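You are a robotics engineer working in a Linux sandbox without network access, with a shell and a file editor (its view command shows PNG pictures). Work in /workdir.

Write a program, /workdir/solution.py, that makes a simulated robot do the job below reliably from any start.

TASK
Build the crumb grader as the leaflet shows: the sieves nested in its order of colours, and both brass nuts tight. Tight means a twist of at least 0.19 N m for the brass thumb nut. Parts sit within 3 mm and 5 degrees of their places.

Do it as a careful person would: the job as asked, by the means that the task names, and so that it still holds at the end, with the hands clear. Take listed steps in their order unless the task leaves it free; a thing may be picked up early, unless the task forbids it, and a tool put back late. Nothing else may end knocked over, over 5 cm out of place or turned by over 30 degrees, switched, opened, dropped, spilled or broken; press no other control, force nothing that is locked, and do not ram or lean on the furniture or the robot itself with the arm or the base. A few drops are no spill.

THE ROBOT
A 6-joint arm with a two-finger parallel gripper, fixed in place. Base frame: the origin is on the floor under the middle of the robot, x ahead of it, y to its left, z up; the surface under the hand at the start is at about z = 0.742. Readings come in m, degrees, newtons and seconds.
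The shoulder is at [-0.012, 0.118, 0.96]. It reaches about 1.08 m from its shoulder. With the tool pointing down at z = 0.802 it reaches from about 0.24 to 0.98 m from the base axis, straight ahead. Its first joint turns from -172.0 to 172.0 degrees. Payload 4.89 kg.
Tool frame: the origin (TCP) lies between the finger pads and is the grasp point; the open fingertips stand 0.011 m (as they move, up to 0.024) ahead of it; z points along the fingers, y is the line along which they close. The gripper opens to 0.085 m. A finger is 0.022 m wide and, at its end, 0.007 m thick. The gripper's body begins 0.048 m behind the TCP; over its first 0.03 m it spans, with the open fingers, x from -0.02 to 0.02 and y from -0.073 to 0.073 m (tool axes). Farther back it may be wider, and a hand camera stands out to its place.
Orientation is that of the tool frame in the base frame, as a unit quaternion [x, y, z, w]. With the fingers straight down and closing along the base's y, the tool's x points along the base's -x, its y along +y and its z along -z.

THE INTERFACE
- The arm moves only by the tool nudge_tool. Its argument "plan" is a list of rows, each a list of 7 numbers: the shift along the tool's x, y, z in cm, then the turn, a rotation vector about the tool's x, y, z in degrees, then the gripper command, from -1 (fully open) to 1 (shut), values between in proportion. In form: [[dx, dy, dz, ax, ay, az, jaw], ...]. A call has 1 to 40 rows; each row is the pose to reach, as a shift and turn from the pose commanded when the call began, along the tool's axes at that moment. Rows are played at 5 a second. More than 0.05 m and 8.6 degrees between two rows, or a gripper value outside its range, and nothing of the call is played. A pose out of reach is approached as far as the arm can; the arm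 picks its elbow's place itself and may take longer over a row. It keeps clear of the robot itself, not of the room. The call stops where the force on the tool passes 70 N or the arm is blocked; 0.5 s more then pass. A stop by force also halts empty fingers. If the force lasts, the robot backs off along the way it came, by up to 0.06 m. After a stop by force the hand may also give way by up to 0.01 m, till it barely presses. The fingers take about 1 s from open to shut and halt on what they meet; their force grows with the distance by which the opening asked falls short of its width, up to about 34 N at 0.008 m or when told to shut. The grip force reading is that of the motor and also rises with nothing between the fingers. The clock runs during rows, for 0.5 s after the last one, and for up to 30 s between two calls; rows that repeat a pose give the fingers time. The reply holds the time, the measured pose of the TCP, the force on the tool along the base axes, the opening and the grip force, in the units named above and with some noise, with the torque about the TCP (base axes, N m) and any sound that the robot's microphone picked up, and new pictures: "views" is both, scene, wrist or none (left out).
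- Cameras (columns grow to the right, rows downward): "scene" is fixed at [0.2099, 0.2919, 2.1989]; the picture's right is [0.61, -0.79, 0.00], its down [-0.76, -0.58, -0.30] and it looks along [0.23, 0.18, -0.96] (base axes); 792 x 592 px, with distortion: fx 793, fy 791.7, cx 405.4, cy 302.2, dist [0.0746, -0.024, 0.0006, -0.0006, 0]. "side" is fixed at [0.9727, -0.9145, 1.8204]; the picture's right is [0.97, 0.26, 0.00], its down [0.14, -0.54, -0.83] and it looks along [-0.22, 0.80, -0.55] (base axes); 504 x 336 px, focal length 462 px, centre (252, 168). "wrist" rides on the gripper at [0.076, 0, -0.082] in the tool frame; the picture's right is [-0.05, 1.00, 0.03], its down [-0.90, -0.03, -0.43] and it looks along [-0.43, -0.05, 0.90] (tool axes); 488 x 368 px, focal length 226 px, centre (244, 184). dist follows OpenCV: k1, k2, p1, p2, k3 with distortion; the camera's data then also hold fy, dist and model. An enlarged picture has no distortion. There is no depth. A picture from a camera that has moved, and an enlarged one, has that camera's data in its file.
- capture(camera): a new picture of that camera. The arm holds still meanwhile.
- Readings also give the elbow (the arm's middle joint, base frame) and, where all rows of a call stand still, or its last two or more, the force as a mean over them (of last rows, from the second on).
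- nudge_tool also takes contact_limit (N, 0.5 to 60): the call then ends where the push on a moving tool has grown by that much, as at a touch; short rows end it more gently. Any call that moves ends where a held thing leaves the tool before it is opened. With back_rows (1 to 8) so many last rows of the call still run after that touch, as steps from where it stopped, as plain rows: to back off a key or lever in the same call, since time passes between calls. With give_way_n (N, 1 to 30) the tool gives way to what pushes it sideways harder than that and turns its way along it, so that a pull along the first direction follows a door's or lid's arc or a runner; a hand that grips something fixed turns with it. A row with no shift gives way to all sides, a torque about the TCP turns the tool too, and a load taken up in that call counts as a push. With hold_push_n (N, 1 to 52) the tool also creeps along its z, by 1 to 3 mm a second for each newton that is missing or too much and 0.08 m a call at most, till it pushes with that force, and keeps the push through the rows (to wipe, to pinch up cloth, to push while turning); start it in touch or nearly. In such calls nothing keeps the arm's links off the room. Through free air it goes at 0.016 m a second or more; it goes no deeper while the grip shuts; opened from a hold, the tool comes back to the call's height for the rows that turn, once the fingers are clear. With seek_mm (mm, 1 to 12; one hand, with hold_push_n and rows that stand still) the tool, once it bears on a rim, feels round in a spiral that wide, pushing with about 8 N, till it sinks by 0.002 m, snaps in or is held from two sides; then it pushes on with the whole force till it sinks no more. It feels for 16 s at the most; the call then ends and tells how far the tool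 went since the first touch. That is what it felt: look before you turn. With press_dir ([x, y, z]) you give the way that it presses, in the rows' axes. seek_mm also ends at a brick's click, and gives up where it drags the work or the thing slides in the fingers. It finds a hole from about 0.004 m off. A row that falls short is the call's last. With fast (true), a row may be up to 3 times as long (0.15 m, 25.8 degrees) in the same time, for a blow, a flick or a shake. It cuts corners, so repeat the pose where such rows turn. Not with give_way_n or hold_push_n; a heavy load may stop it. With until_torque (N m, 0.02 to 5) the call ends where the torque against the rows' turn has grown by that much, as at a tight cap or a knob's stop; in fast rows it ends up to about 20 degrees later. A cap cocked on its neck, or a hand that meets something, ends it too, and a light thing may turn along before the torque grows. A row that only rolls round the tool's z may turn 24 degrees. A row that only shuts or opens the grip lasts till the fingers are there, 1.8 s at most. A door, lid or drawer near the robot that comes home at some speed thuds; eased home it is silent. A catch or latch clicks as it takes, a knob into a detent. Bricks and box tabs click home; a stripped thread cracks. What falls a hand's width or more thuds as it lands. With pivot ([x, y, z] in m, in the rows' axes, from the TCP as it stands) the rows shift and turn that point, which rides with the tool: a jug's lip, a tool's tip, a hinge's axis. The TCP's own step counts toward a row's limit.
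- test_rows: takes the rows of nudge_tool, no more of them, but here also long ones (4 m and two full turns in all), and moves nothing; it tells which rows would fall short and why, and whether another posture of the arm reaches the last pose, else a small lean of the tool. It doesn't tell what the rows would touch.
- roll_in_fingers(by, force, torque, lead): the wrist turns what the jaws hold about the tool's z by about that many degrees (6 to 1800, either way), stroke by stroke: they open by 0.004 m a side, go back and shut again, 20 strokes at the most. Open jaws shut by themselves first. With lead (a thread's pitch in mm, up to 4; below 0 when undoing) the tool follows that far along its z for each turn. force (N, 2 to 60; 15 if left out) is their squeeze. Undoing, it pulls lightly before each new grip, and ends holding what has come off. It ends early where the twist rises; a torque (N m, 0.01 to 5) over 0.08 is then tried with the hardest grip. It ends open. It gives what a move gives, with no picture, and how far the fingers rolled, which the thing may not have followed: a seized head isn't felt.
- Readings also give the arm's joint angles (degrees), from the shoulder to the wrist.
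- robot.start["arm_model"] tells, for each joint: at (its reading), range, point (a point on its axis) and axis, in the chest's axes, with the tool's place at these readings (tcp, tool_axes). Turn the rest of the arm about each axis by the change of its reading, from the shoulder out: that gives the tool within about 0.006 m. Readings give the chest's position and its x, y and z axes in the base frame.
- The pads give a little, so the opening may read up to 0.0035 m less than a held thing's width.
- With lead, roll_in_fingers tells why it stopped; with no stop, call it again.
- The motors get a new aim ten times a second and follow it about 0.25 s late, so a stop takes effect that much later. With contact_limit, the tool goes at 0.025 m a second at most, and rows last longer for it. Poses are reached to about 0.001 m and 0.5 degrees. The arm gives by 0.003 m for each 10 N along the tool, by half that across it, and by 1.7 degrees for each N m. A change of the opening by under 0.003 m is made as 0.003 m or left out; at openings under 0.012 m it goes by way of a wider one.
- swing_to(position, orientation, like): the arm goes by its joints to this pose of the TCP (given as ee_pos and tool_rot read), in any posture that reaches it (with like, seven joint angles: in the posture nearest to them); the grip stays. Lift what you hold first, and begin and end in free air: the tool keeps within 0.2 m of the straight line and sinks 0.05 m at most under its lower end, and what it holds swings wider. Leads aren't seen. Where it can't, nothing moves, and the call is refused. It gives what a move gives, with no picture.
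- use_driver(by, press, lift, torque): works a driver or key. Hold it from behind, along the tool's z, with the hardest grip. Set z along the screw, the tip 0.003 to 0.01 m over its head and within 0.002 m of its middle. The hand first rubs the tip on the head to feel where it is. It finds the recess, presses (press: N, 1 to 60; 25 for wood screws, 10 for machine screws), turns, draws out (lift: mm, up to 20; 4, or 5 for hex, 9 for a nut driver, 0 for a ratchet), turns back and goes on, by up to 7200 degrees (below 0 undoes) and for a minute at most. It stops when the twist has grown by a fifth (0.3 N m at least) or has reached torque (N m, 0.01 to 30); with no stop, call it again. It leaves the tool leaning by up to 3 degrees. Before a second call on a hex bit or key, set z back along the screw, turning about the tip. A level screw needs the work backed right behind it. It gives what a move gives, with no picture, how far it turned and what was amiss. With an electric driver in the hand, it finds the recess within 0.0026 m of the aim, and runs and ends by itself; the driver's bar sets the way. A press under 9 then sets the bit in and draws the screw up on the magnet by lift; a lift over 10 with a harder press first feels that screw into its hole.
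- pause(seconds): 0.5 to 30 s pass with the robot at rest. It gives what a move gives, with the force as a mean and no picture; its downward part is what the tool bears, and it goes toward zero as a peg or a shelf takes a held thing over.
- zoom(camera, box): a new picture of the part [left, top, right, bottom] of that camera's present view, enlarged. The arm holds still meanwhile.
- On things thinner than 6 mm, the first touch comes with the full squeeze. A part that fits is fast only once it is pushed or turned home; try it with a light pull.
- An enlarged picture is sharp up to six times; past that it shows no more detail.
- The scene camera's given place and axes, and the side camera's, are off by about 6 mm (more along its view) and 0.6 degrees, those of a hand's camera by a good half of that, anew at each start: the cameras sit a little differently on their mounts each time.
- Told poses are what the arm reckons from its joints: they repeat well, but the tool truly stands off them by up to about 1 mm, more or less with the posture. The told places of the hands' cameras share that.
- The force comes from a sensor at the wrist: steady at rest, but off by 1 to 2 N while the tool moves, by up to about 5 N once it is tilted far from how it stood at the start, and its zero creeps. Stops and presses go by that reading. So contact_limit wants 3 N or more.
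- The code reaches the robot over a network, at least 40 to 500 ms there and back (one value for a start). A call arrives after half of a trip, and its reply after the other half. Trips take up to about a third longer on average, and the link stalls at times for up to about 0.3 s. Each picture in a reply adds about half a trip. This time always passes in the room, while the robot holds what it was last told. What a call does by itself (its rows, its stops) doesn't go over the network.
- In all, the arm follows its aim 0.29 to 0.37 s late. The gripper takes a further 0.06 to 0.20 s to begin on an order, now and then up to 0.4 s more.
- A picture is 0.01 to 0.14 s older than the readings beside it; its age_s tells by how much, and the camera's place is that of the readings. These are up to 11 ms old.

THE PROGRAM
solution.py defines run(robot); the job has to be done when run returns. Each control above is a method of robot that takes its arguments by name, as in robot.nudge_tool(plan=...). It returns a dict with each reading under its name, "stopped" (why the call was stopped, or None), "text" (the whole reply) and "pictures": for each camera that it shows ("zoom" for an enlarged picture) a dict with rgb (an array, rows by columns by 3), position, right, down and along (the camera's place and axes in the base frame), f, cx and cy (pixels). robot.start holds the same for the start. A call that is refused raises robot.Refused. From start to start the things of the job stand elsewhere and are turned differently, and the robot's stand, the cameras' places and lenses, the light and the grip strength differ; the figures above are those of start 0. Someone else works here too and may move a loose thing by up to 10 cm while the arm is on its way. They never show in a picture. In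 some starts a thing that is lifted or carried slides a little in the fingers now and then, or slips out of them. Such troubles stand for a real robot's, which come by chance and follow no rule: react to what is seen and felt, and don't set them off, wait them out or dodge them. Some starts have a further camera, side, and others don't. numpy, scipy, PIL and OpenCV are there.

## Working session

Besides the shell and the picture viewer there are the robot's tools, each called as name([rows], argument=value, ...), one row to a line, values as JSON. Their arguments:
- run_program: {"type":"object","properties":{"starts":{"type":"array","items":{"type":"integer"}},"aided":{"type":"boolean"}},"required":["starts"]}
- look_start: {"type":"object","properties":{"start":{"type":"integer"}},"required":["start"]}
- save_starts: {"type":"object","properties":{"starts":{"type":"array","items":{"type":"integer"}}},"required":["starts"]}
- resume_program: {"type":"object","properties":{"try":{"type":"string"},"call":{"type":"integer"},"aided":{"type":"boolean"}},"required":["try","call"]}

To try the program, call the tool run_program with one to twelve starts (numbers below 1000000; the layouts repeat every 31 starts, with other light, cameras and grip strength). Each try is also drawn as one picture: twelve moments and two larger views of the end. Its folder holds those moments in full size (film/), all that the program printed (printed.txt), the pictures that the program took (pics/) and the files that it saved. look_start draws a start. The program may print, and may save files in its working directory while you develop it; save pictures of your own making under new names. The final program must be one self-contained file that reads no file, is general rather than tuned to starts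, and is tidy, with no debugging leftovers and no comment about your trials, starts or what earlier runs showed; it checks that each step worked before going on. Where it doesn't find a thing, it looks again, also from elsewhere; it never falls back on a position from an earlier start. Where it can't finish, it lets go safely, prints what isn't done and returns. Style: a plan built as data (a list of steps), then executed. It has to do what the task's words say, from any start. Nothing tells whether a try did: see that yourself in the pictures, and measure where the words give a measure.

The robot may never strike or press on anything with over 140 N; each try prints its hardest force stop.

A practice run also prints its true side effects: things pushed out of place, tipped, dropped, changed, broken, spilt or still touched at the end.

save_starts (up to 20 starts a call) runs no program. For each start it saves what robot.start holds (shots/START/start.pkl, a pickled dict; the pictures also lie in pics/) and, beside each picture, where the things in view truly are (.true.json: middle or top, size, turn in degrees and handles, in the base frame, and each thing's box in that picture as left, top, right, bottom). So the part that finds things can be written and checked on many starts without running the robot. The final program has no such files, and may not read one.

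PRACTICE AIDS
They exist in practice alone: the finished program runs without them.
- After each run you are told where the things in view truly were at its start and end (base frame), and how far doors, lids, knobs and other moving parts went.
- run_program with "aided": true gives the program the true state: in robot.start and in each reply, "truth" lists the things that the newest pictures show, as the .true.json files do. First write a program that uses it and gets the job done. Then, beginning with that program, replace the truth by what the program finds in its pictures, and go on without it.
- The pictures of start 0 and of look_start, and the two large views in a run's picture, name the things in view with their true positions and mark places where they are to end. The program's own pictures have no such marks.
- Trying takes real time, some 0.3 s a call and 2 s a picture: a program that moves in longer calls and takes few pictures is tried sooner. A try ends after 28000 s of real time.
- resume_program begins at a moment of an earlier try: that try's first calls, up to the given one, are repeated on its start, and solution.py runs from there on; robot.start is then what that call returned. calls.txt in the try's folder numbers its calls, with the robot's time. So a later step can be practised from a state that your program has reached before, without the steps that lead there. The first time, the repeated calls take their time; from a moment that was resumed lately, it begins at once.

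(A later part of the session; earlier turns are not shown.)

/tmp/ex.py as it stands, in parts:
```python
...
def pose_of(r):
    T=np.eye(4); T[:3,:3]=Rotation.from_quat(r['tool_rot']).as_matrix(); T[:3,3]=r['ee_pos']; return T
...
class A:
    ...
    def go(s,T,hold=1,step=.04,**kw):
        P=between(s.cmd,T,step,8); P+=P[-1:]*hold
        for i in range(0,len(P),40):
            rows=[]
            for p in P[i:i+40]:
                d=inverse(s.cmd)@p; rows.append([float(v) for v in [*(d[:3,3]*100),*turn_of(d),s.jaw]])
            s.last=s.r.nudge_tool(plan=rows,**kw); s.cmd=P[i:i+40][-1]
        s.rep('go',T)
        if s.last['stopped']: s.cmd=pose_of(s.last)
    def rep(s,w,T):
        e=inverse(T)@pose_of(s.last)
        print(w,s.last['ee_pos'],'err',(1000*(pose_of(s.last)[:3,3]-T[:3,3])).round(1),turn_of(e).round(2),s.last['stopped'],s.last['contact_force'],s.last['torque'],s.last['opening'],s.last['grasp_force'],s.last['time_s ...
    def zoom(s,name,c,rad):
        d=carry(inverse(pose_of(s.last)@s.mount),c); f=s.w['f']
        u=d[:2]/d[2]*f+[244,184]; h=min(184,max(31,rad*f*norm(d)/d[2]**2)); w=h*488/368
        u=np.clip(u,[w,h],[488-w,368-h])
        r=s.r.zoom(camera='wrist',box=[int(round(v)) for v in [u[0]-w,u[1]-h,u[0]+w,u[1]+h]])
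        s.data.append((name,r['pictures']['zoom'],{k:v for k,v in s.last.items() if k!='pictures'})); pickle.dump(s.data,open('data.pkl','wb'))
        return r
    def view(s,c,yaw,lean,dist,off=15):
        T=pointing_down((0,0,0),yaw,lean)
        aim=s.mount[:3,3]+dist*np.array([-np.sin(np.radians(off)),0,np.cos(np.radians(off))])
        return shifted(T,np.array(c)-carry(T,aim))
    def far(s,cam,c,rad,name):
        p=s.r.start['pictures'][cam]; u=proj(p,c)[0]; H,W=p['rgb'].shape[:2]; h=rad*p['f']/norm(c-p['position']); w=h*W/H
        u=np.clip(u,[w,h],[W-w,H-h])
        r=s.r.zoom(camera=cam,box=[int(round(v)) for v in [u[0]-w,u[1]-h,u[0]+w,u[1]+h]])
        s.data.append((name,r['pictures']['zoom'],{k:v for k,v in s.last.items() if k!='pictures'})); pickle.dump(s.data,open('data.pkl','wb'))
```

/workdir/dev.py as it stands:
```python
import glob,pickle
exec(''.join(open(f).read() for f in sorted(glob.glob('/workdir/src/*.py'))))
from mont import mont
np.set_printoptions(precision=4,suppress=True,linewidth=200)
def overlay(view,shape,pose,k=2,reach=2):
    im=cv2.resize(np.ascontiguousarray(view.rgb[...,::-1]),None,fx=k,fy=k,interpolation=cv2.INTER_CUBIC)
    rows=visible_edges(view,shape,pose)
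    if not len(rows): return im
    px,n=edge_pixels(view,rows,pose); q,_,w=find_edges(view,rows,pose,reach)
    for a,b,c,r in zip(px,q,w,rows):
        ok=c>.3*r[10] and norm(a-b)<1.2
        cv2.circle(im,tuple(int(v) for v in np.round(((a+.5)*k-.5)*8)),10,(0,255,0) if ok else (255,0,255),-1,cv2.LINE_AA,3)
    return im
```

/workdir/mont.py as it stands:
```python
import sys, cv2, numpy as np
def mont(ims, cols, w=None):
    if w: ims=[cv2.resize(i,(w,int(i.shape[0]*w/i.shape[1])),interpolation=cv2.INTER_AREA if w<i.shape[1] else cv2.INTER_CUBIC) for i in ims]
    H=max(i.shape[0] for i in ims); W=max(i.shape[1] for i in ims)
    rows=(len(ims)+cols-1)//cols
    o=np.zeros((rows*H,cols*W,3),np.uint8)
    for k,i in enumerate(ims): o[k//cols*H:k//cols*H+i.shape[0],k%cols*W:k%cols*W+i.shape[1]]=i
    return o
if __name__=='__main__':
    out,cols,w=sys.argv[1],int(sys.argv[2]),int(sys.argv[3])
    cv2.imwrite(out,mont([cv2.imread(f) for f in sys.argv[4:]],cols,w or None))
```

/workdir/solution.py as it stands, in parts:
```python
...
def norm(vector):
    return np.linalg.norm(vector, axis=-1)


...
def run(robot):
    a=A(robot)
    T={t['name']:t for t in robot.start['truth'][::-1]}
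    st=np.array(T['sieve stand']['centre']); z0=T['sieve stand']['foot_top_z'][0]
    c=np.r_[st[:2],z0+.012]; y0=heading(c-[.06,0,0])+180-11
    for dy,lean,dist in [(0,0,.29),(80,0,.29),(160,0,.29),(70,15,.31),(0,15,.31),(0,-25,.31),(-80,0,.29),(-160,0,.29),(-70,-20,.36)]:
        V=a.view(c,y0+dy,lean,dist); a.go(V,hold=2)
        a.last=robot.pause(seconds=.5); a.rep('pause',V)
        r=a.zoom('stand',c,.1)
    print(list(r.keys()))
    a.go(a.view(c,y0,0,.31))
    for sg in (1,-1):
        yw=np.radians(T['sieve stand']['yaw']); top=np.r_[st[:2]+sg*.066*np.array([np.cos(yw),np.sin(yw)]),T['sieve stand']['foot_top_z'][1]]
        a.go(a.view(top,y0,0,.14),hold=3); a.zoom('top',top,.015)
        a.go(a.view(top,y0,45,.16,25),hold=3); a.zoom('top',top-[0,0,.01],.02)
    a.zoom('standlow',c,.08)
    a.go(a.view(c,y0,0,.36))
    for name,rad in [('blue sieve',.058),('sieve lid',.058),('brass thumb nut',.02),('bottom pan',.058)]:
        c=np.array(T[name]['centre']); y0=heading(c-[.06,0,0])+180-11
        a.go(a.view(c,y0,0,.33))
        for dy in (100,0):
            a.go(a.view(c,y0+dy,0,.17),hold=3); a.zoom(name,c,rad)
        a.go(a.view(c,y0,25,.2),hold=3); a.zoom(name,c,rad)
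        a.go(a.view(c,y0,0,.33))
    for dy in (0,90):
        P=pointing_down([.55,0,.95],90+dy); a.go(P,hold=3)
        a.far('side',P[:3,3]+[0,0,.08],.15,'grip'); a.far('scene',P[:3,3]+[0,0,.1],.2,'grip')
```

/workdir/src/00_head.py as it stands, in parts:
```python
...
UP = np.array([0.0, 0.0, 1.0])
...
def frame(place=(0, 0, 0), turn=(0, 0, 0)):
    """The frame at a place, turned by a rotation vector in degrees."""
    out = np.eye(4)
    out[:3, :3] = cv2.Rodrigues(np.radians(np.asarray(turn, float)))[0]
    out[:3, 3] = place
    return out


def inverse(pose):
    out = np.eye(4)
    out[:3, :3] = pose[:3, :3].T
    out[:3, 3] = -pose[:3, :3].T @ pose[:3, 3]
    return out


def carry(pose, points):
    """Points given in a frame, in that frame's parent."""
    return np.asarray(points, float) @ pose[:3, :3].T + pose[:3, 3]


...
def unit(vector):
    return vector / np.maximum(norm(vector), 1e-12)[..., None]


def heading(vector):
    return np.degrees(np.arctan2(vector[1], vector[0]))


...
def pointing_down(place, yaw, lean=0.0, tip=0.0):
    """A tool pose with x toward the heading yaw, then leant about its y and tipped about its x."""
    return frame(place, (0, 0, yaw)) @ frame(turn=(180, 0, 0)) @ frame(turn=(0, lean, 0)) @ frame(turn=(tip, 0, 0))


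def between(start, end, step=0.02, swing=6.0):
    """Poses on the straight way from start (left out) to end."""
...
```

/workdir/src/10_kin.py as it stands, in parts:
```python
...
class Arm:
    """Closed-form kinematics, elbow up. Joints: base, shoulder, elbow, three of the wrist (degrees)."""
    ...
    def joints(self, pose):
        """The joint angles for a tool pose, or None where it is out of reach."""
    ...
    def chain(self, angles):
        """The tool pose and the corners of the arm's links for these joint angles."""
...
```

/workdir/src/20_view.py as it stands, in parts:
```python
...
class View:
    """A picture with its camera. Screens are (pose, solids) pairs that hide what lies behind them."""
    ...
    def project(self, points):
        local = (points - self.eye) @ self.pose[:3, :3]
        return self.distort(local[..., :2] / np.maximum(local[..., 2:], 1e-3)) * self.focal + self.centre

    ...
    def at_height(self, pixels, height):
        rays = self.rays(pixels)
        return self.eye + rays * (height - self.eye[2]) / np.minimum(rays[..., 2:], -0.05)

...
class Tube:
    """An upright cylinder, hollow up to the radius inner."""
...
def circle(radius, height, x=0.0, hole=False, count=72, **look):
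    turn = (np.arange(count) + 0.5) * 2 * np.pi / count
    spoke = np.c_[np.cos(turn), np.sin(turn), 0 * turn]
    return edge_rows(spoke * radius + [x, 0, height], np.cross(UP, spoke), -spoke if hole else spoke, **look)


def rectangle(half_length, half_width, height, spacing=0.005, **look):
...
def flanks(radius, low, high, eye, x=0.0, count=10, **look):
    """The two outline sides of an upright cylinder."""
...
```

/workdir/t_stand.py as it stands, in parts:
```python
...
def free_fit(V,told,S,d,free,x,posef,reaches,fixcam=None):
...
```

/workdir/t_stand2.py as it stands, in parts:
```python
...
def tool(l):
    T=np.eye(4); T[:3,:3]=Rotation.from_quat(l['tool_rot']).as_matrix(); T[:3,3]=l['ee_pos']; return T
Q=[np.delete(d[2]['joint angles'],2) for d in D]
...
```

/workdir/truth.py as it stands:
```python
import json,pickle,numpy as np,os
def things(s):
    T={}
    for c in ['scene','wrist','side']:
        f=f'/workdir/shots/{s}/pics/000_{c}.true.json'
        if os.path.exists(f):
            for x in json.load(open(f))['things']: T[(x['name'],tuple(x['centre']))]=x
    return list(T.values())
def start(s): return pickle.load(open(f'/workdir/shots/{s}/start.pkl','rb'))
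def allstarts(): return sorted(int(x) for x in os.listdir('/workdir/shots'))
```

View /workdir/v/a.png

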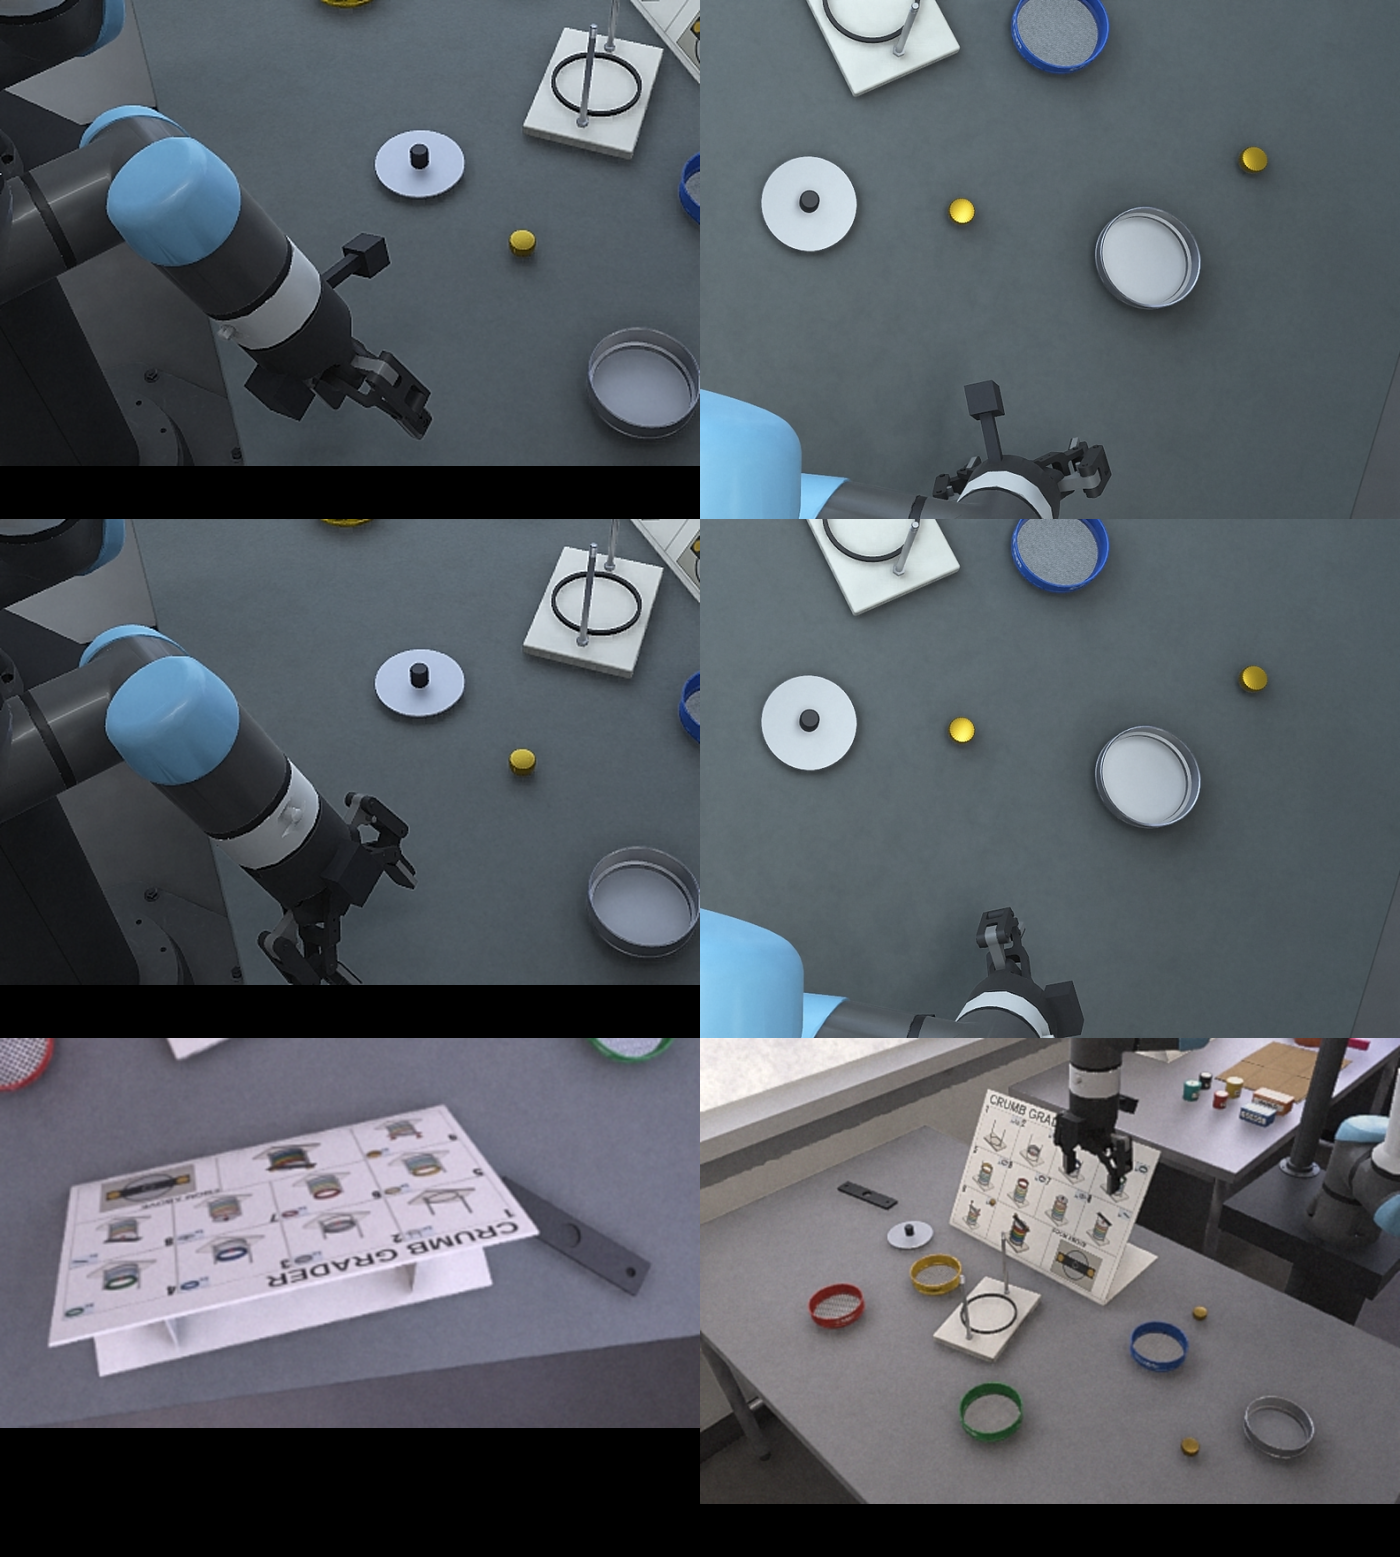

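```bash
cd /workdir; python3 - <<'E'
s=open('ex.py').read()
s=s.replace("        P=between(s.cmd,T,step,8); P+=P[-1:]*hold\n","        s.cmd=pose_of(s.last); P=between(s.cmd,T,step,8); P+=P[-1:]*hold\n        arm=Arm(s.r.start) if 'arm_model' in s.r.start else None\n        assert arm is None or all(arm.joints(p) is not None for p in P),'reach'\n")
s=s.replace("print(w,s.last['ee_pos']","np.set_printoptions(suppress=True);print(w,s.last['ee_pos']")
s+='''
    def grip(s,w):
        s.jaw=1-2*w/.085; s.last=s.r.nudge_tool(plan=[[0,0,0,0,0,0,s.jaw]]*3); s.rep('grip',pose_of(s.last))
    def shot(s,name):
        r=s.r.capture(camera='wrist'); s.data.append((name,r['pictures']['wrist'],{k:v for k,v in s.last.items() if k!='pictures'})); pickle.dump(s.data,open('data.pkl','wb'))
'''
open('ex.py','w').write(s)
E
cat src/00_head.py src/10_kin.py ex.py - > solution.py <<'E'
def run(robot):
    a=A(robot)
    T={t['name']:t for t in robot.start['truth']}
    z0=T['sieve stand']['foot_top_z'][0]
    for name,rad in [('yellow sieve',.058),('sieve lid',.058),('brass thumb nut',.02),('bottom pan',.058),('clamp bar',.075)]:
        c=np.array(T[name]['centre']); y0=heading(c-[.06,0,0])+180-11
        if name=='clamp bar': a.go(pointing_down([.35,.4,1.0],230))
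        a.go(a.view(c,y0,0,.33))
        for dy in (-100,0):
            a.go(a.view(c,y0+dy,0,.17),hold=2); a.zoom(name,c,rad)
        for lean in (-25,-42):
            a.go(a.view(c,y0,lean,.19,30),hold=2); a.zoom(name,c,rad*.85)
        a.go(a.view(c,y0,0,.33))
    P=pointing_down([.4,.3,1.0],200); a.go(P)
    P=pointing_down([.6,0,.9],180)
    e=unit(P[:3,3]+[0,0,.08]-robot.start['pictures']['side']['position']); x=unit(np.cross(UP,e)); P[:3,:3]=np.c_[x,e,np.cross(x,e)]
    a.go(P,hold=3); a.far('side',carry(P,[0,0,-.09]),.13,'grip')
    P=P@frame(turn=(0,0,-90)); a.go(P,hold=3)
    for w in (.085,.05,.02):
        a.grip(w); a.far('side',carry(P,[0,0,-.09]),.13,'grip'); a.shot('fing')
    P=P@frame(turn=(0,0,90)); a.go(P);P=P@frame(turn=(0,0,90)); a.go(P,hold=3); a.far('side',carry(P,[0,0,-.09]),.13,'grip')
    for P in [pointing_down([.6,0.1,.9],170),pointing_down([.65,0.1,.85],200)]:
        for k in range(6): a.go(P,hold=2)
E
```

```text
(no output)
```

run_program(starts=[22], aided=true)

```text
start 22: the program crashed; ended at 14 s after 7 calls; force stops 0; side effects: none; picture: runs/006_start22/film.png
truly, at the start (base frame, m): sieve stand middle [0.539, 0.485, 0.816], turned 100.0 degrees; bottom pan middle [0.723, 0.158, 0.752], turned 11.0 degrees; blue sieve middle [0.719, 0.404, 0.752], turned 140.0 degrees; green sieve middle [0.355, 0.671, 0.752], turned -150.0 degrees; yellow sieve middle [0.179, 0.519, 0.752], turned 133.0 degrees; red sieve middle [0.169, 0.784, 0.752], turned -19.0 degrees; sieve lid middle [0.4, 0.261, 0.753], turned 151.0 degrees; clamp bar middle [-0.032, 0.709, 0.742], turned 79.0 degrees; brass thumb nut middle [0.862, 0.223, 0.747], turned -154.0 degrees; brass thumb nut middle [0.563, 0.246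, 0.747], turned 70.0 degrees
truly, at the end (base frame, m): sieve stand middle [0.539, 0.485, 0.816], turned 100.0 degrees; bottom pan middle [0.723, 0.158, 0.752], turned 11.0 degrees; blue sieve middle [0.719, 0.404, 0.752], turned 140.0 degrees; green sieve middle [0.355, 0.671, 0.752], turned -150.0 degrees; yellow sieve middle [0.208, 0.425, 0.752], turned 133.0 degrees; red sieve middle [0.169, 0.784, 0.752], turned -19.0 degrees; sieve lid middle [0.4, 0.261, 0.753], turned 151.0 degrees; clamp bar middle [-0.032, 0.709, 0.742], turned 79.0 degrees; brass thumb nut middle [0.862, 0.223, 0.747], turned -154.0 degrees; brass thumb nut middle [0.563, 0.246, 0.747], turned 70.0 degrees
go [0.1757, 0.5168, 0.9859] err [-0.  -0.  -0.5] [ 0.12 -0.19  0.17] None [-0.4, 0.3, 0.3] [-0.03, -0.08, 0.02] 0.0851 0.1 2.9
go [0.2114, 0.4988, 0.8321] err [-0.4 -0.7  0.2] [ 0.33 -0.1   0.02] None [0.2, 0.8, 0.6] [-0.11, 0.03, 0.02] 0.0851 0.1 6.8
go [0.1921, 0.5551, 0.832] err [-0.4  0.4  0.1] [ 0.1   0.06 -0.34] None [-0.2, -0.1, -0.1] [0.03, -0.05, 0.01] 0.0851 0.1 11.1
go [0.1587, 0.4779, 0.8187] err [ 0.1 -0.3 -0.5] [-0.05 -0.27  0.18] None [1.1, 0.0, 0.8] [-0.05, 0.18, 0.06] 0.0851 0.0 13.6
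Traceback (most recent call last):
  File "solution.py", line 197, in run
    a.go(a.view(c,y0,lean,.19,30),hold=2); a.zoom(name,c,rad*.85)
    ~~~~^^^^^^^^^^^^^^^^^^^^^^^^^^^^^^^^^
  File "solution.py", line 154, in go
    assert arm is None or all(arm.joints(p) is not None for p in P),'reach'
           ^^^^^^^^^^^^^^^^^^^^^^^^^^^^^^^^^^^^^^^^^^^^^^^^^^^^^^^^
AssertionError: reach
```

```bash
cd /workdir; sed -i "s/('yellow sieve',.058)/('red sieve',.058)/; s/for dy in (-100,0):/for dy in (0,-80):/; s/a.view(c,y0,lean,.19,30)/a.view(c,y0-80,lean,.2,30)/" solution.py; python3 - <<'E'
s=open('/workdir/solution.py').read()
s=s.replace("        for dy in (0,-80):\n","""        a.go(a.view(c,y0,0,.17)); r=robot.capture(camera='wrist')
        c=np.array(min([t['centre'] for t in r['truth'] if t['name']==name] or [c],key=lambda p:norm(p-c)))
        for dy in (0,-80):
""")
s=s.replace("T={t['name']:t for t in robot.start['truth']}","T={t['name']:t for t in robot.start['truth'][::-1]}")
open('/workdir/solution.py','w').write(s)
E
```

```text
(no output)
```

run_program(starts=[22], aided=true)

```text
start 22: the program ran to its end; ended at 153 s after 89 calls; force stops 0; side effects: none; picture: runs/007_start22/film.png
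truly, at the start (base frame, m): sieve stand middle [0.539, 0.485, 0.816], turned 100.0 degrees; bottom pan middle [0.723, 0.158, 0.752], turned 11.0 degrees; blue sieve middle [0.719, 0.404, 0.752], turned 140.0 degrees; green sieve middle [0.355, 0.671, 0.752], turned -150.0 degrees; yellow sieve middle [0.179, 0.519, 0.752], turned 133.0 degrees; red sieve middle [0.169, 0.784, 0.752], turned -19.0 degrees; sieve lid middle [0.4, 0.261, 0.753], turned 151.0 degrees; clamp bar middle [-0.032, 0.709, 0.742], turned 79.0 degrees; brass thumb nut middle [0.862, 0.223, 0.747], turned -154.0 degrees; brass thumb nut middle [0.563, 0.246, 0.747], turned 70.0 degrees
truly, at the end (base frame, m): sieve stand middle [0.539, 0.485, 0.816], turned 100.0 degrees; bottom pan middle [0.723, 0.158, 0.752], turned 11.0 degrees; blue sieve middle [0.719, 0.404, 0.752], turned 140.0 degrees; green sieve middle [0.355, 0.671, 0.752], turned -150.0 degrees; yellow sieve middle [0.179, 0.519, 0.752], turned 133.0 degrees; red sieve middle [0.169, 0.784, 0.752], turned -19.0 degrees; sieve lid middle [0.4, 0.261, 0.753], turned 151.0 degrees; clamp bar middle [-0.032, 0.709, 0.742], turned 79.0 degrees; brass thumb nut middle [0.862, 0.223, 0.747], turned -154.0 degrees; brass thumb nut middle [0.563, 0.246, 0.747], turned 70.0 degrees
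1] 0.0851 0.1 104.5
go [0.4, 0.2999, 0.9988] err [ 0.  -0.1 -1.2] [-0.15  0.21  0.08] None [0.3, 0.4, 0.4] [-0.07, 0.04, 0.02] 0.0851 0.1 108.6
go [0.6001, 0.0006, 0.9008] err [0.1 0.6 0.8] [ 0.15 -0.27 -0.07] None [1.1, -0.2, 0.9] [0.08, 0.11, -0.18] 0.0851 0.0 112.2
go [0.6004, 0.0, 0.8994] err [ 0.4  0.  -0.6] [-0.12 -0.08  0.08] None [1.0, 0.2, 0.5] [0.02, 0.08, -0.2] 0.0851 0.0 116.4
grip [0.6004, 0.0, 0.8994] err [0. 0. 0.] [0. 0. 0.] None [1.1, -0.1, 0.6] [0.06, 0.1, -0.19] 0.0851 0.1 118.0
grip [0.6004, 0.0, 0.8994] err [0. 0. 0.] [0. 0. 0.] None [0.9, 0.1, 0.5] [0.02, 0.08, -0.18] 0.0505 0.1 121.0
grip [0.6004, 0.0, 0.8994] err [0. 0. 0.] [0. 0. 0.] None [1.0, 0.1, 0.6] [0.04, 0.09, -0.19] 0.0205 0.2 124.0
go [0.6002, -0.0001, 0.9002] err [ 0.2 -0.1  0.2] [-0.06  0.08  0.19] None [0.3, -0.8, 0.6] [0.1, 0.01, -0.06] 0.0205 0.0 128.3
go [0.6, -0.0, 0.9002] err [ 0.  -0.   0.2] [ 0.15 -0.31 -0.27] None [0.8, -0.3, 0.5] [0.06, 0.05, -0.15] 0.0205 0.0 132.2
go [0.5991, 0.1002, 0.9007] err [-0.9  0.2  0.7] [-0.23  0.02  0.1 ] None [0.5, 0.1, 0.4] [-0.01, 0.06, 0.03] 0.0205 0.0 135.8
go [0.6007, 0.0996, 0.8998] err [ 0.7 -0.4 -0.2] [-0.23  0.02  0.1 ] None [0.0, 0.7, 0.1] [-0.1, -0.02, 0.02] 0.0205 0.0 137.3
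go [0.5998, 0.1001, 0.8998] err [-0.2  0.1 -0.2] [ 0.24  0.09 -0.36] None [0.4, 0.5, -0.2] [-0.06, 0.05, 0.02] 0.0205 0.0 138.8
go [0.5998, 0.0999, 0.8998] err [-0.2 -0.1 -0.2] [-0.23  0.02  0.1 ] None [0.3, 0.2, -0.4] [-0.03, 0.02, 0.03] 0.0205 0.2 140.3
go [0.5998, 0.1001, 0.8998] err [-0.2  0.1 -0.2] [0.35 0.08 0.1 ] None [0.0, 0.1, -0.8] [-0.01, -0.01, 0.03] 0.0205 0.1 141.8
go [0.6008, 0.0997, 0.8998] err [ 0.8 -0.3 -0.2] [-0.23  0.02  0.1 ] None [0.4, 0.0, -0.4] [0.0, 0.05, 0.02] 0.0205 0.0 143.3
go [0.6495, 0.1004, 0.8507] err [-0.5  0.4  0.7] [ 0.27 -0.19 -0.28] None [-0.2, 0.5, 0.2] [-0.08, -0.04, 0.03] 0.0205 0.1 145.5
go [0.6497, 0.1005, 0.8497] err [-0.3  0.5 -0.3] [-0.04  0.23 -0.17] None [0.2, 0.5, 0.4] [-0.07, 0.02, 0.03] 0.0205 0.1 147.0
go [0.6503, 0.099, 0.8496] err [ 0.3 -1.  -0.4] [-0.04  0.23  0.3 ] None [0.6, 0.3, 0.8] [-0.05, 0.07, 0.01] 0.0205 0.0 148.5
go [0.6506, 0.1001, 0.8507] err [0.6 0.1 0.7] [ 0.06 -0.34 -0.15] None [0.0, 0.8, 0.0] [-0.12, -0.01, 0.02] 0.0205 0.0 150.1
go [0.6496, 0.1006, 0.8497] err [-0.4  0.6 -0.3] [ 0.06 -0.34 -0.15] None [0.6, 0.8, -0.3] [-0.11, 0.08, 0.02] 0.0205 0.0 151.6
go [0.6496, 0.0995, 0.8497] err [-0.4 -0.5 -0.3] [-0.25  0.07  0.42] None [-0.1, 0.5, 0.0] [-0.06, 0.0, 0.02] 0.0205 0.1 153.1
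```

```bash
cd /workdir; cat > t_grip.py <<'E'
from dev import *
A=pickle.load(open('runs/007_start22/data.pkl','rb'))
def tool(l):
    T=np.eye(4); T[:3,:3]=Rotation.from_quat(l['tool_rot']).as_matrix(); T[:3,3]=l['ee_pos']; return T
ims=[]
for i,(n,p,l) in enumerate([d for d in A if d[0]=='grip']):
    v=View(p); k=1.6; im=cv2.resize((255*(v.rgb[...,::-1]/255)**.6).astype(np.uint8),None,fx=k,fy=k,interpolation=cv2.INTER_CUBIC); T=tool(l); ax=0 if i in(0,4) else 1
    for a in range(-10,11,2):
        for z in range(-20,3,2):
            P=np.zeros(3); P[ax]=a/100; P[2]=z/100; u=tuple(int(x) for x in v.project(carry(T,P))*k)
            cv2.circle(im,u,2,(0,0,255) if a==0 or z==0 else (0,255,0),-1)
            if a==10: cv2.putText(im,str(z),u,0,.4,(0,255,255))
            if z==2: cv2.putText(im,str(a),u,0,.4,(0,255,255))
    if i!=2: ims.append(im)
cv2.imwrite('v/a.png',mont(ims,2))
cv2.imwrite('v/b.png',mont([d[1]['rgb'][...,::-1] for i,d in enumerate(A) if d[0]=='fing' or (i<20 and i%4 in(1,3)) ][:-3]+[d[1]['rgb'][...,::-1] for d in A if d[0]=='fing'][1:],4,440))
E
python3 t_grip.py
```

```text
(no output)
```

View /workdir/v/a.png

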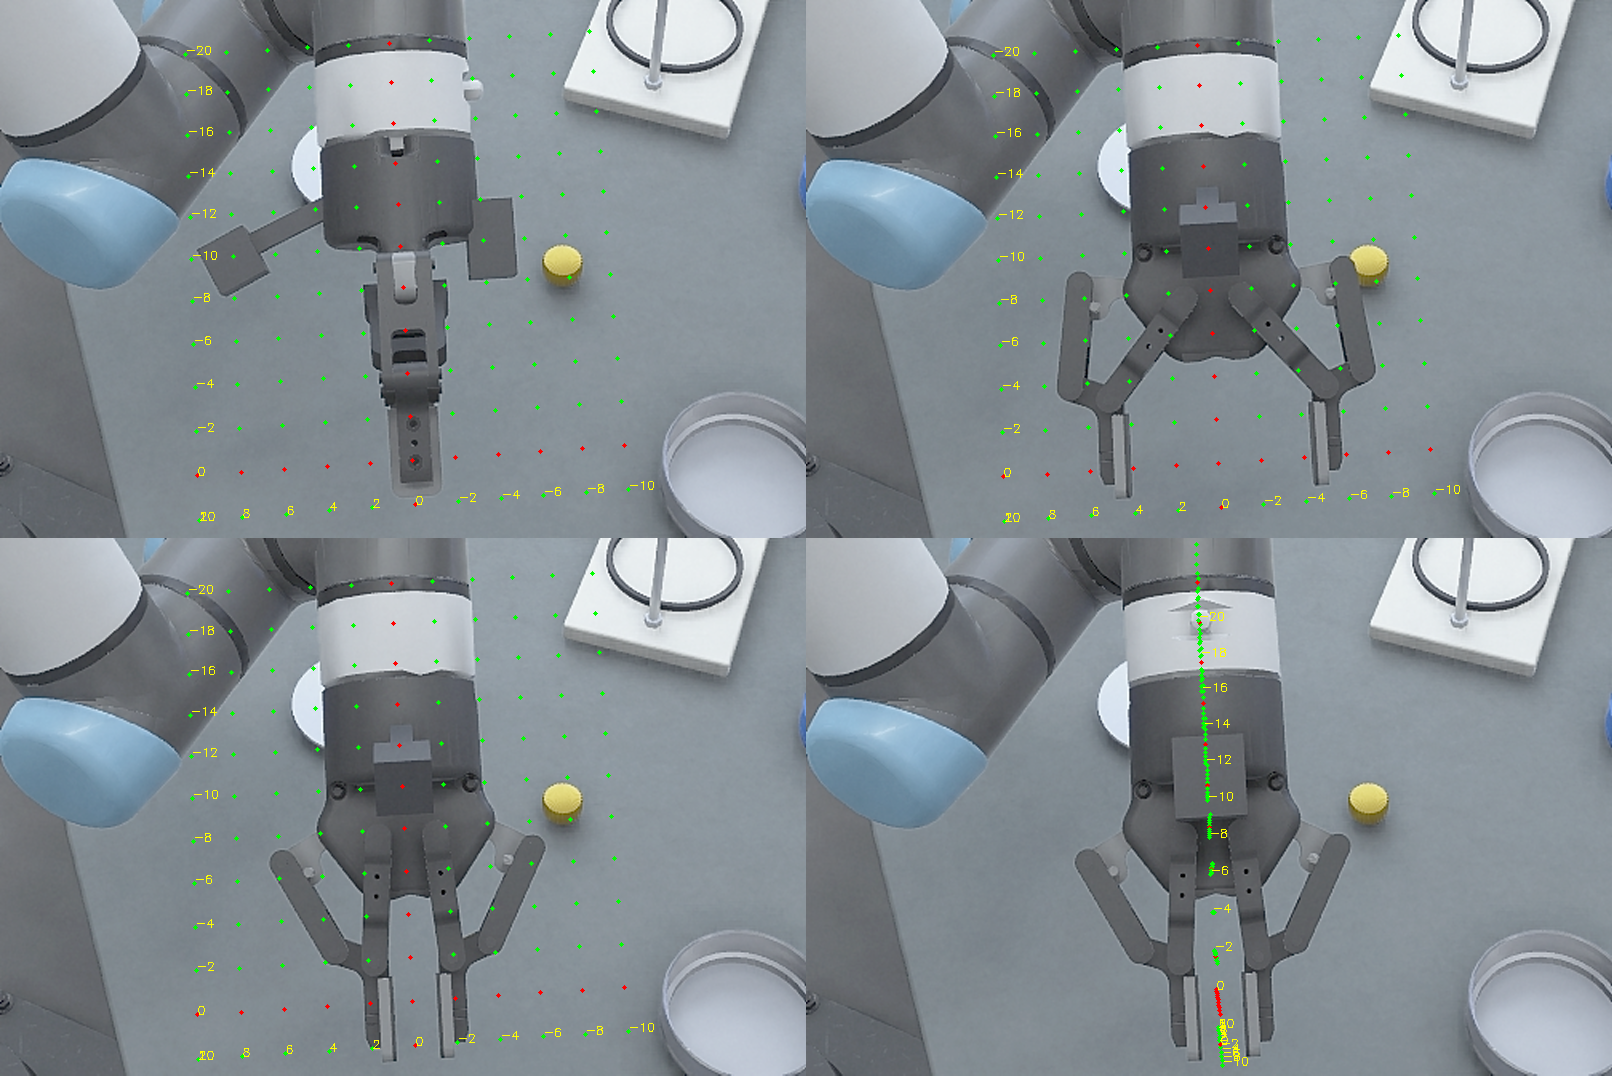

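View /workdir/v/b.png

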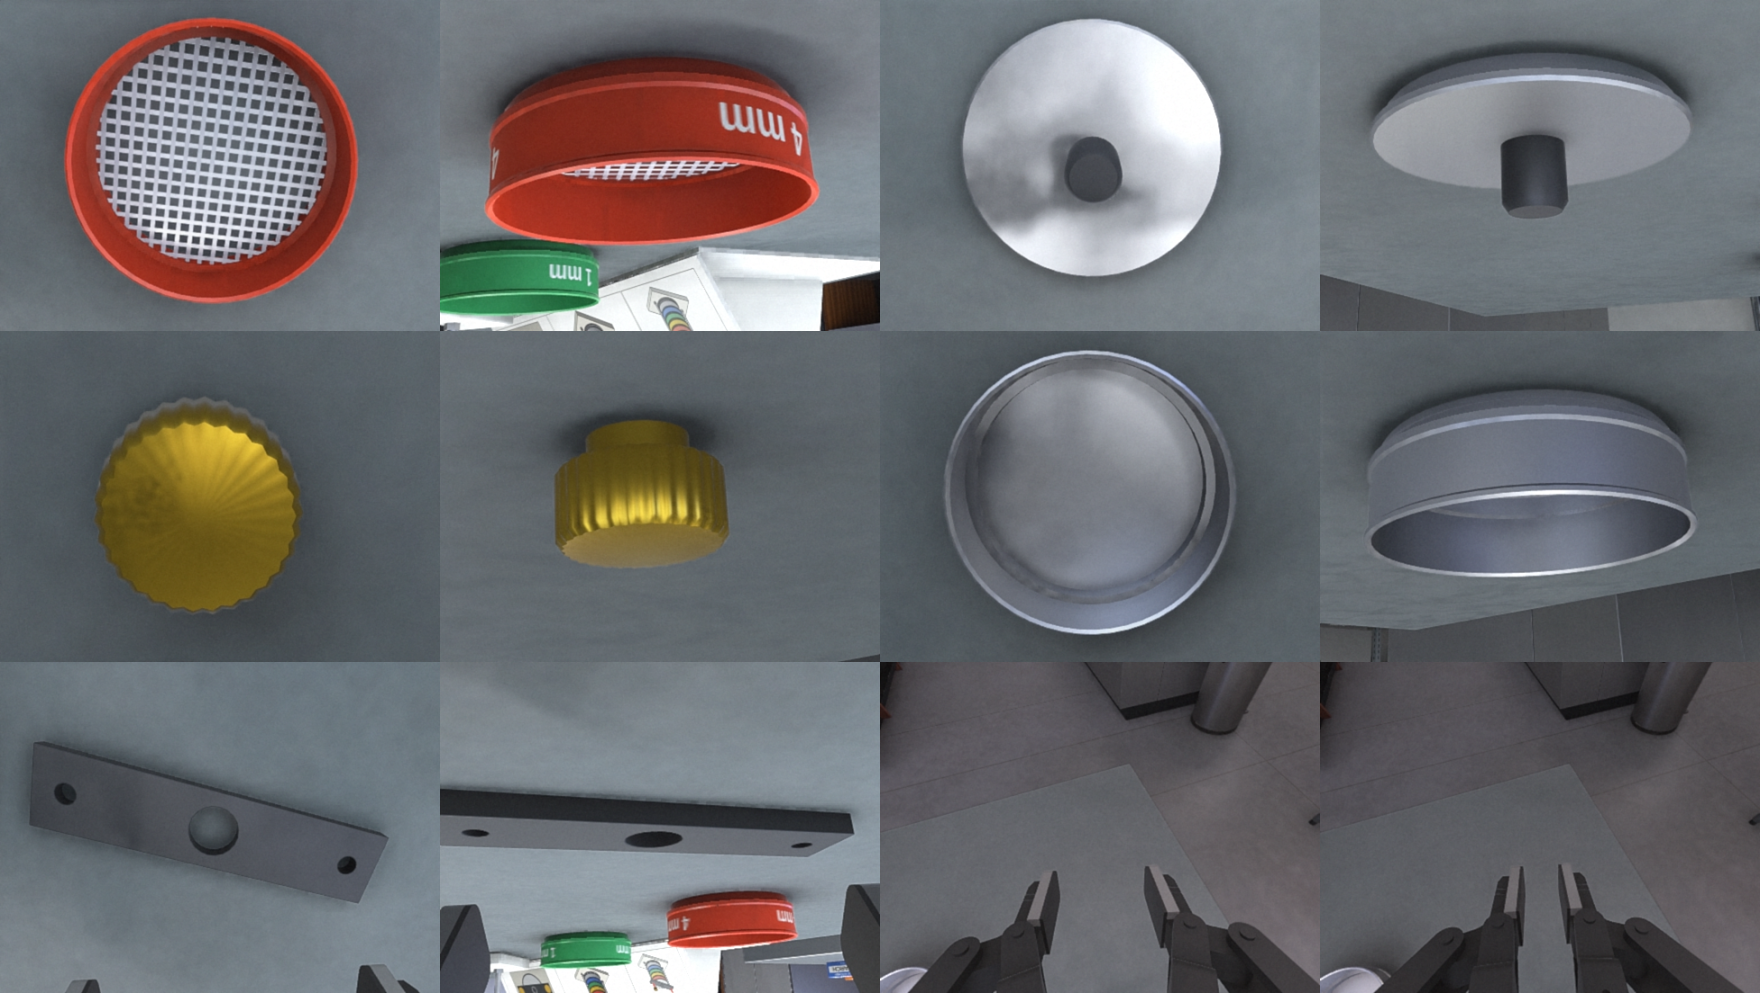

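```bash
cd /workdir
cat > t_parts.py <<'E'
from t_stand import *
from truth import start,things
st=start(22); arm=Arm(st)
A=pickle.load(open('runs/007_start22/data.pkl','rb'))
def cal(d):
    v=View(d[1]); q=np.delete(d[2]['joint angles'],2)
    v.pose=arm.chain(q+np.r_[0,-0.0802,0.0909,0.2255,-0.1334,0])[0]@inverse(arm.chain(q)[0])@v.pose@frame([.0016,.0001,-.0013],[-0.1497,-0.0144,0.0901]); return v
s=.9355
def ell(v,pts,z): return v.at_height(pts,z)
class B(S):
    def __init__(s,d): s.d=d; s.solids=s.sol()
class Sv(B):
    def sol(s): ro,ri,h,rl,rk,zl,rb,zb,rs=s.d; return [Tube(ro-.001,zl,h,ri+.0003),Tube(rs,0,zl,rk)]
    def raw(s,eye):
        ro,ri,h,rl,rk,zl,rb,zb,rs=s.d
        return [(circle(ro,h),0),(circle(ri,h,hole=True),0),(circle(rl,zl,hole=True),0),(circle(rk,zl,hole=True),0),(circle(rb,zb),-1),(circle(rs,0),-1)]
class Lid(B):
    def sol(s): r,h,rk,hk,rt,rs=s.d; return [Tube(r,h-.003,h),Tube(rk,h,hk-.002)]
    def raw(s,eye):
        r,h,rk,hk,rt,rs=s.d
        return [(circle(r,h),0),(circle(rk,h,count=24,shade=1),-1),(circle(rt,hk,count=24),0),(flanks(rk,h+.001,hk-.003,eye,shade=1),0),(circle(rs,0),-1)]
class Nut(B):
    def sol(s): r,zl,rt,h,rc=s.d; return [Tube(rt,zl,h),Tube(rc,0,zl)]
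    def raw(s,eye):
        r,zl,rt,h,rc=s.d
        return [(circle(rt,h),0),(circle(r,zl),-1),(flanks(r,zl+.002,h-.002,eye),0),(flanks(rc,0,zl,eye),0),(circle(rc,0),-1)]
class Bar(B):
    def sol(s): hl,hw,h,rh,px,rc=s.d; return []
    def raw(s,eye):
        hl,hw,h,rh,px,rc=s.d
        return [(rectangle(.08,.018,h)*([hl/.08,hw/.018]+[1]*9),0),(circle(rc,h,count=32),0)]+[(circle(rh,h,x=k*px,count=16),0) for k in(1,-1)]
ims=[]
for name,C,d in [('red sieve',Sv,[51.5,49.5,31,49.3,45.5,8,51,8,47]),('bottom pan',Sv,[51.5,49.5,31,49.3,45.5,8,51,8,47]),('sieve lid',Lid,[51,10,10,32,8.5,47]),('brass thumb nut',Nut,[13.7,8,13,19,8.5]),('clamp bar',Bar,[85,19,10,5,70,12])]:
    W=[cal(d) for d in A if d[0]==name]; t=[x for x in things(22) if x['name']==name][0]
    pf=lambda x:[frame([x[0],x[1],.7377],(0,0,x[2] if C is Bar else 0))]*4
    x=np.r_[t['centre'][:2],t['yaw']][:3 if C is Bar else 2]; d=np.array(d)*s/1000
    x,sh=free_fit(W,None,C,d,[0],x,pf,[6,4]); x,sh=free_fit(W,None,C,sh.d,list(range(len(d))),x,pf,[4,3,2,2]); print(name,t['centre'],sh.d/s*1000)
    ims+=[overlay(W[i],sh,pf(x)[0],k=1) for i in (0,2,3)]
cv2.imwrite('v/a.png',mont(ims,4))
E
python3 t_parts.py
```

```text
med 1.0172031926983545 [0.1691 0.7838] [48.108  46.3073 29.0005 46.1201 42.5652  7.484  47.7105  7.484  43.9685]
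med 0.4924534874848261 [0.1693 0.7838] [48.1124 45.9939 28.7614 46.5583 42.9931  6.8349 47.8105  6.9266 42.7424]
red sieve [0.169, 0.784, 0.752] [51.4296 49.1651 30.7444 49.7684 45.9574  7.3061 51.1069  7.4042 45.6894]
med 0.8980302344745472 [0.7227 0.1572] [47.8862 46.3073 29.0005 46.1201 42.5652  7.484  47.7105  7.484  43.9685]
med 0.4573711526497911 [0.7227 0.1569] [48.0299 46.0661 28.7084 46.0848 42.7127  8.6459 48.1783  7.6634 44.3762]
bottom pan [0.723, 0.158, 0.752] [51.3415 49.2422 30.6878 49.2622 45.6577  9.242  51.5     8.1917 47.4358]
med 0.6916177440430826 [0.4006 0.2604] [47.3876  9.355   9.355  29.936   7.9518 43.9685]
med 0.2855601878409836 [0.4005 0.2605] [47.299   9.6774  9.6894 30.2353  7.9926 43.3312]
sieve lid [0.4, 0.261, 0.753] [50.5602 10.3446 10.3574 32.32    8.5437 46.3187]
med 1.4302176246597977 [0.8619 0.222 ] [12.9521  7.484  12.1615 17.7745  7.9518]
med 0.5261473879204341 [0.8618 0.2221] [12.9584  6.6926 12.0011 17.9969  7.1525]
brass thumb nut [0.862, 0.223, 0.747] [13.8519  7.1541 12.8286 19.2378  7.6456]
med 0.3717273165759054 [-0.0314  0.7085 78.8631] [79.6425 17.7745  9.355   4.6775 65.485  11.226 ]
med 0.3253861374693333 [-0.0315  0.7085 78.8686] [79.5112 17.7475  9.522   4.3616 65.5333 11.2853]
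clamp bar [-0.032, 0.709, 0.742] [84.9932 18.9712 10.1785  4.6623 70.0516 12.0634]
```

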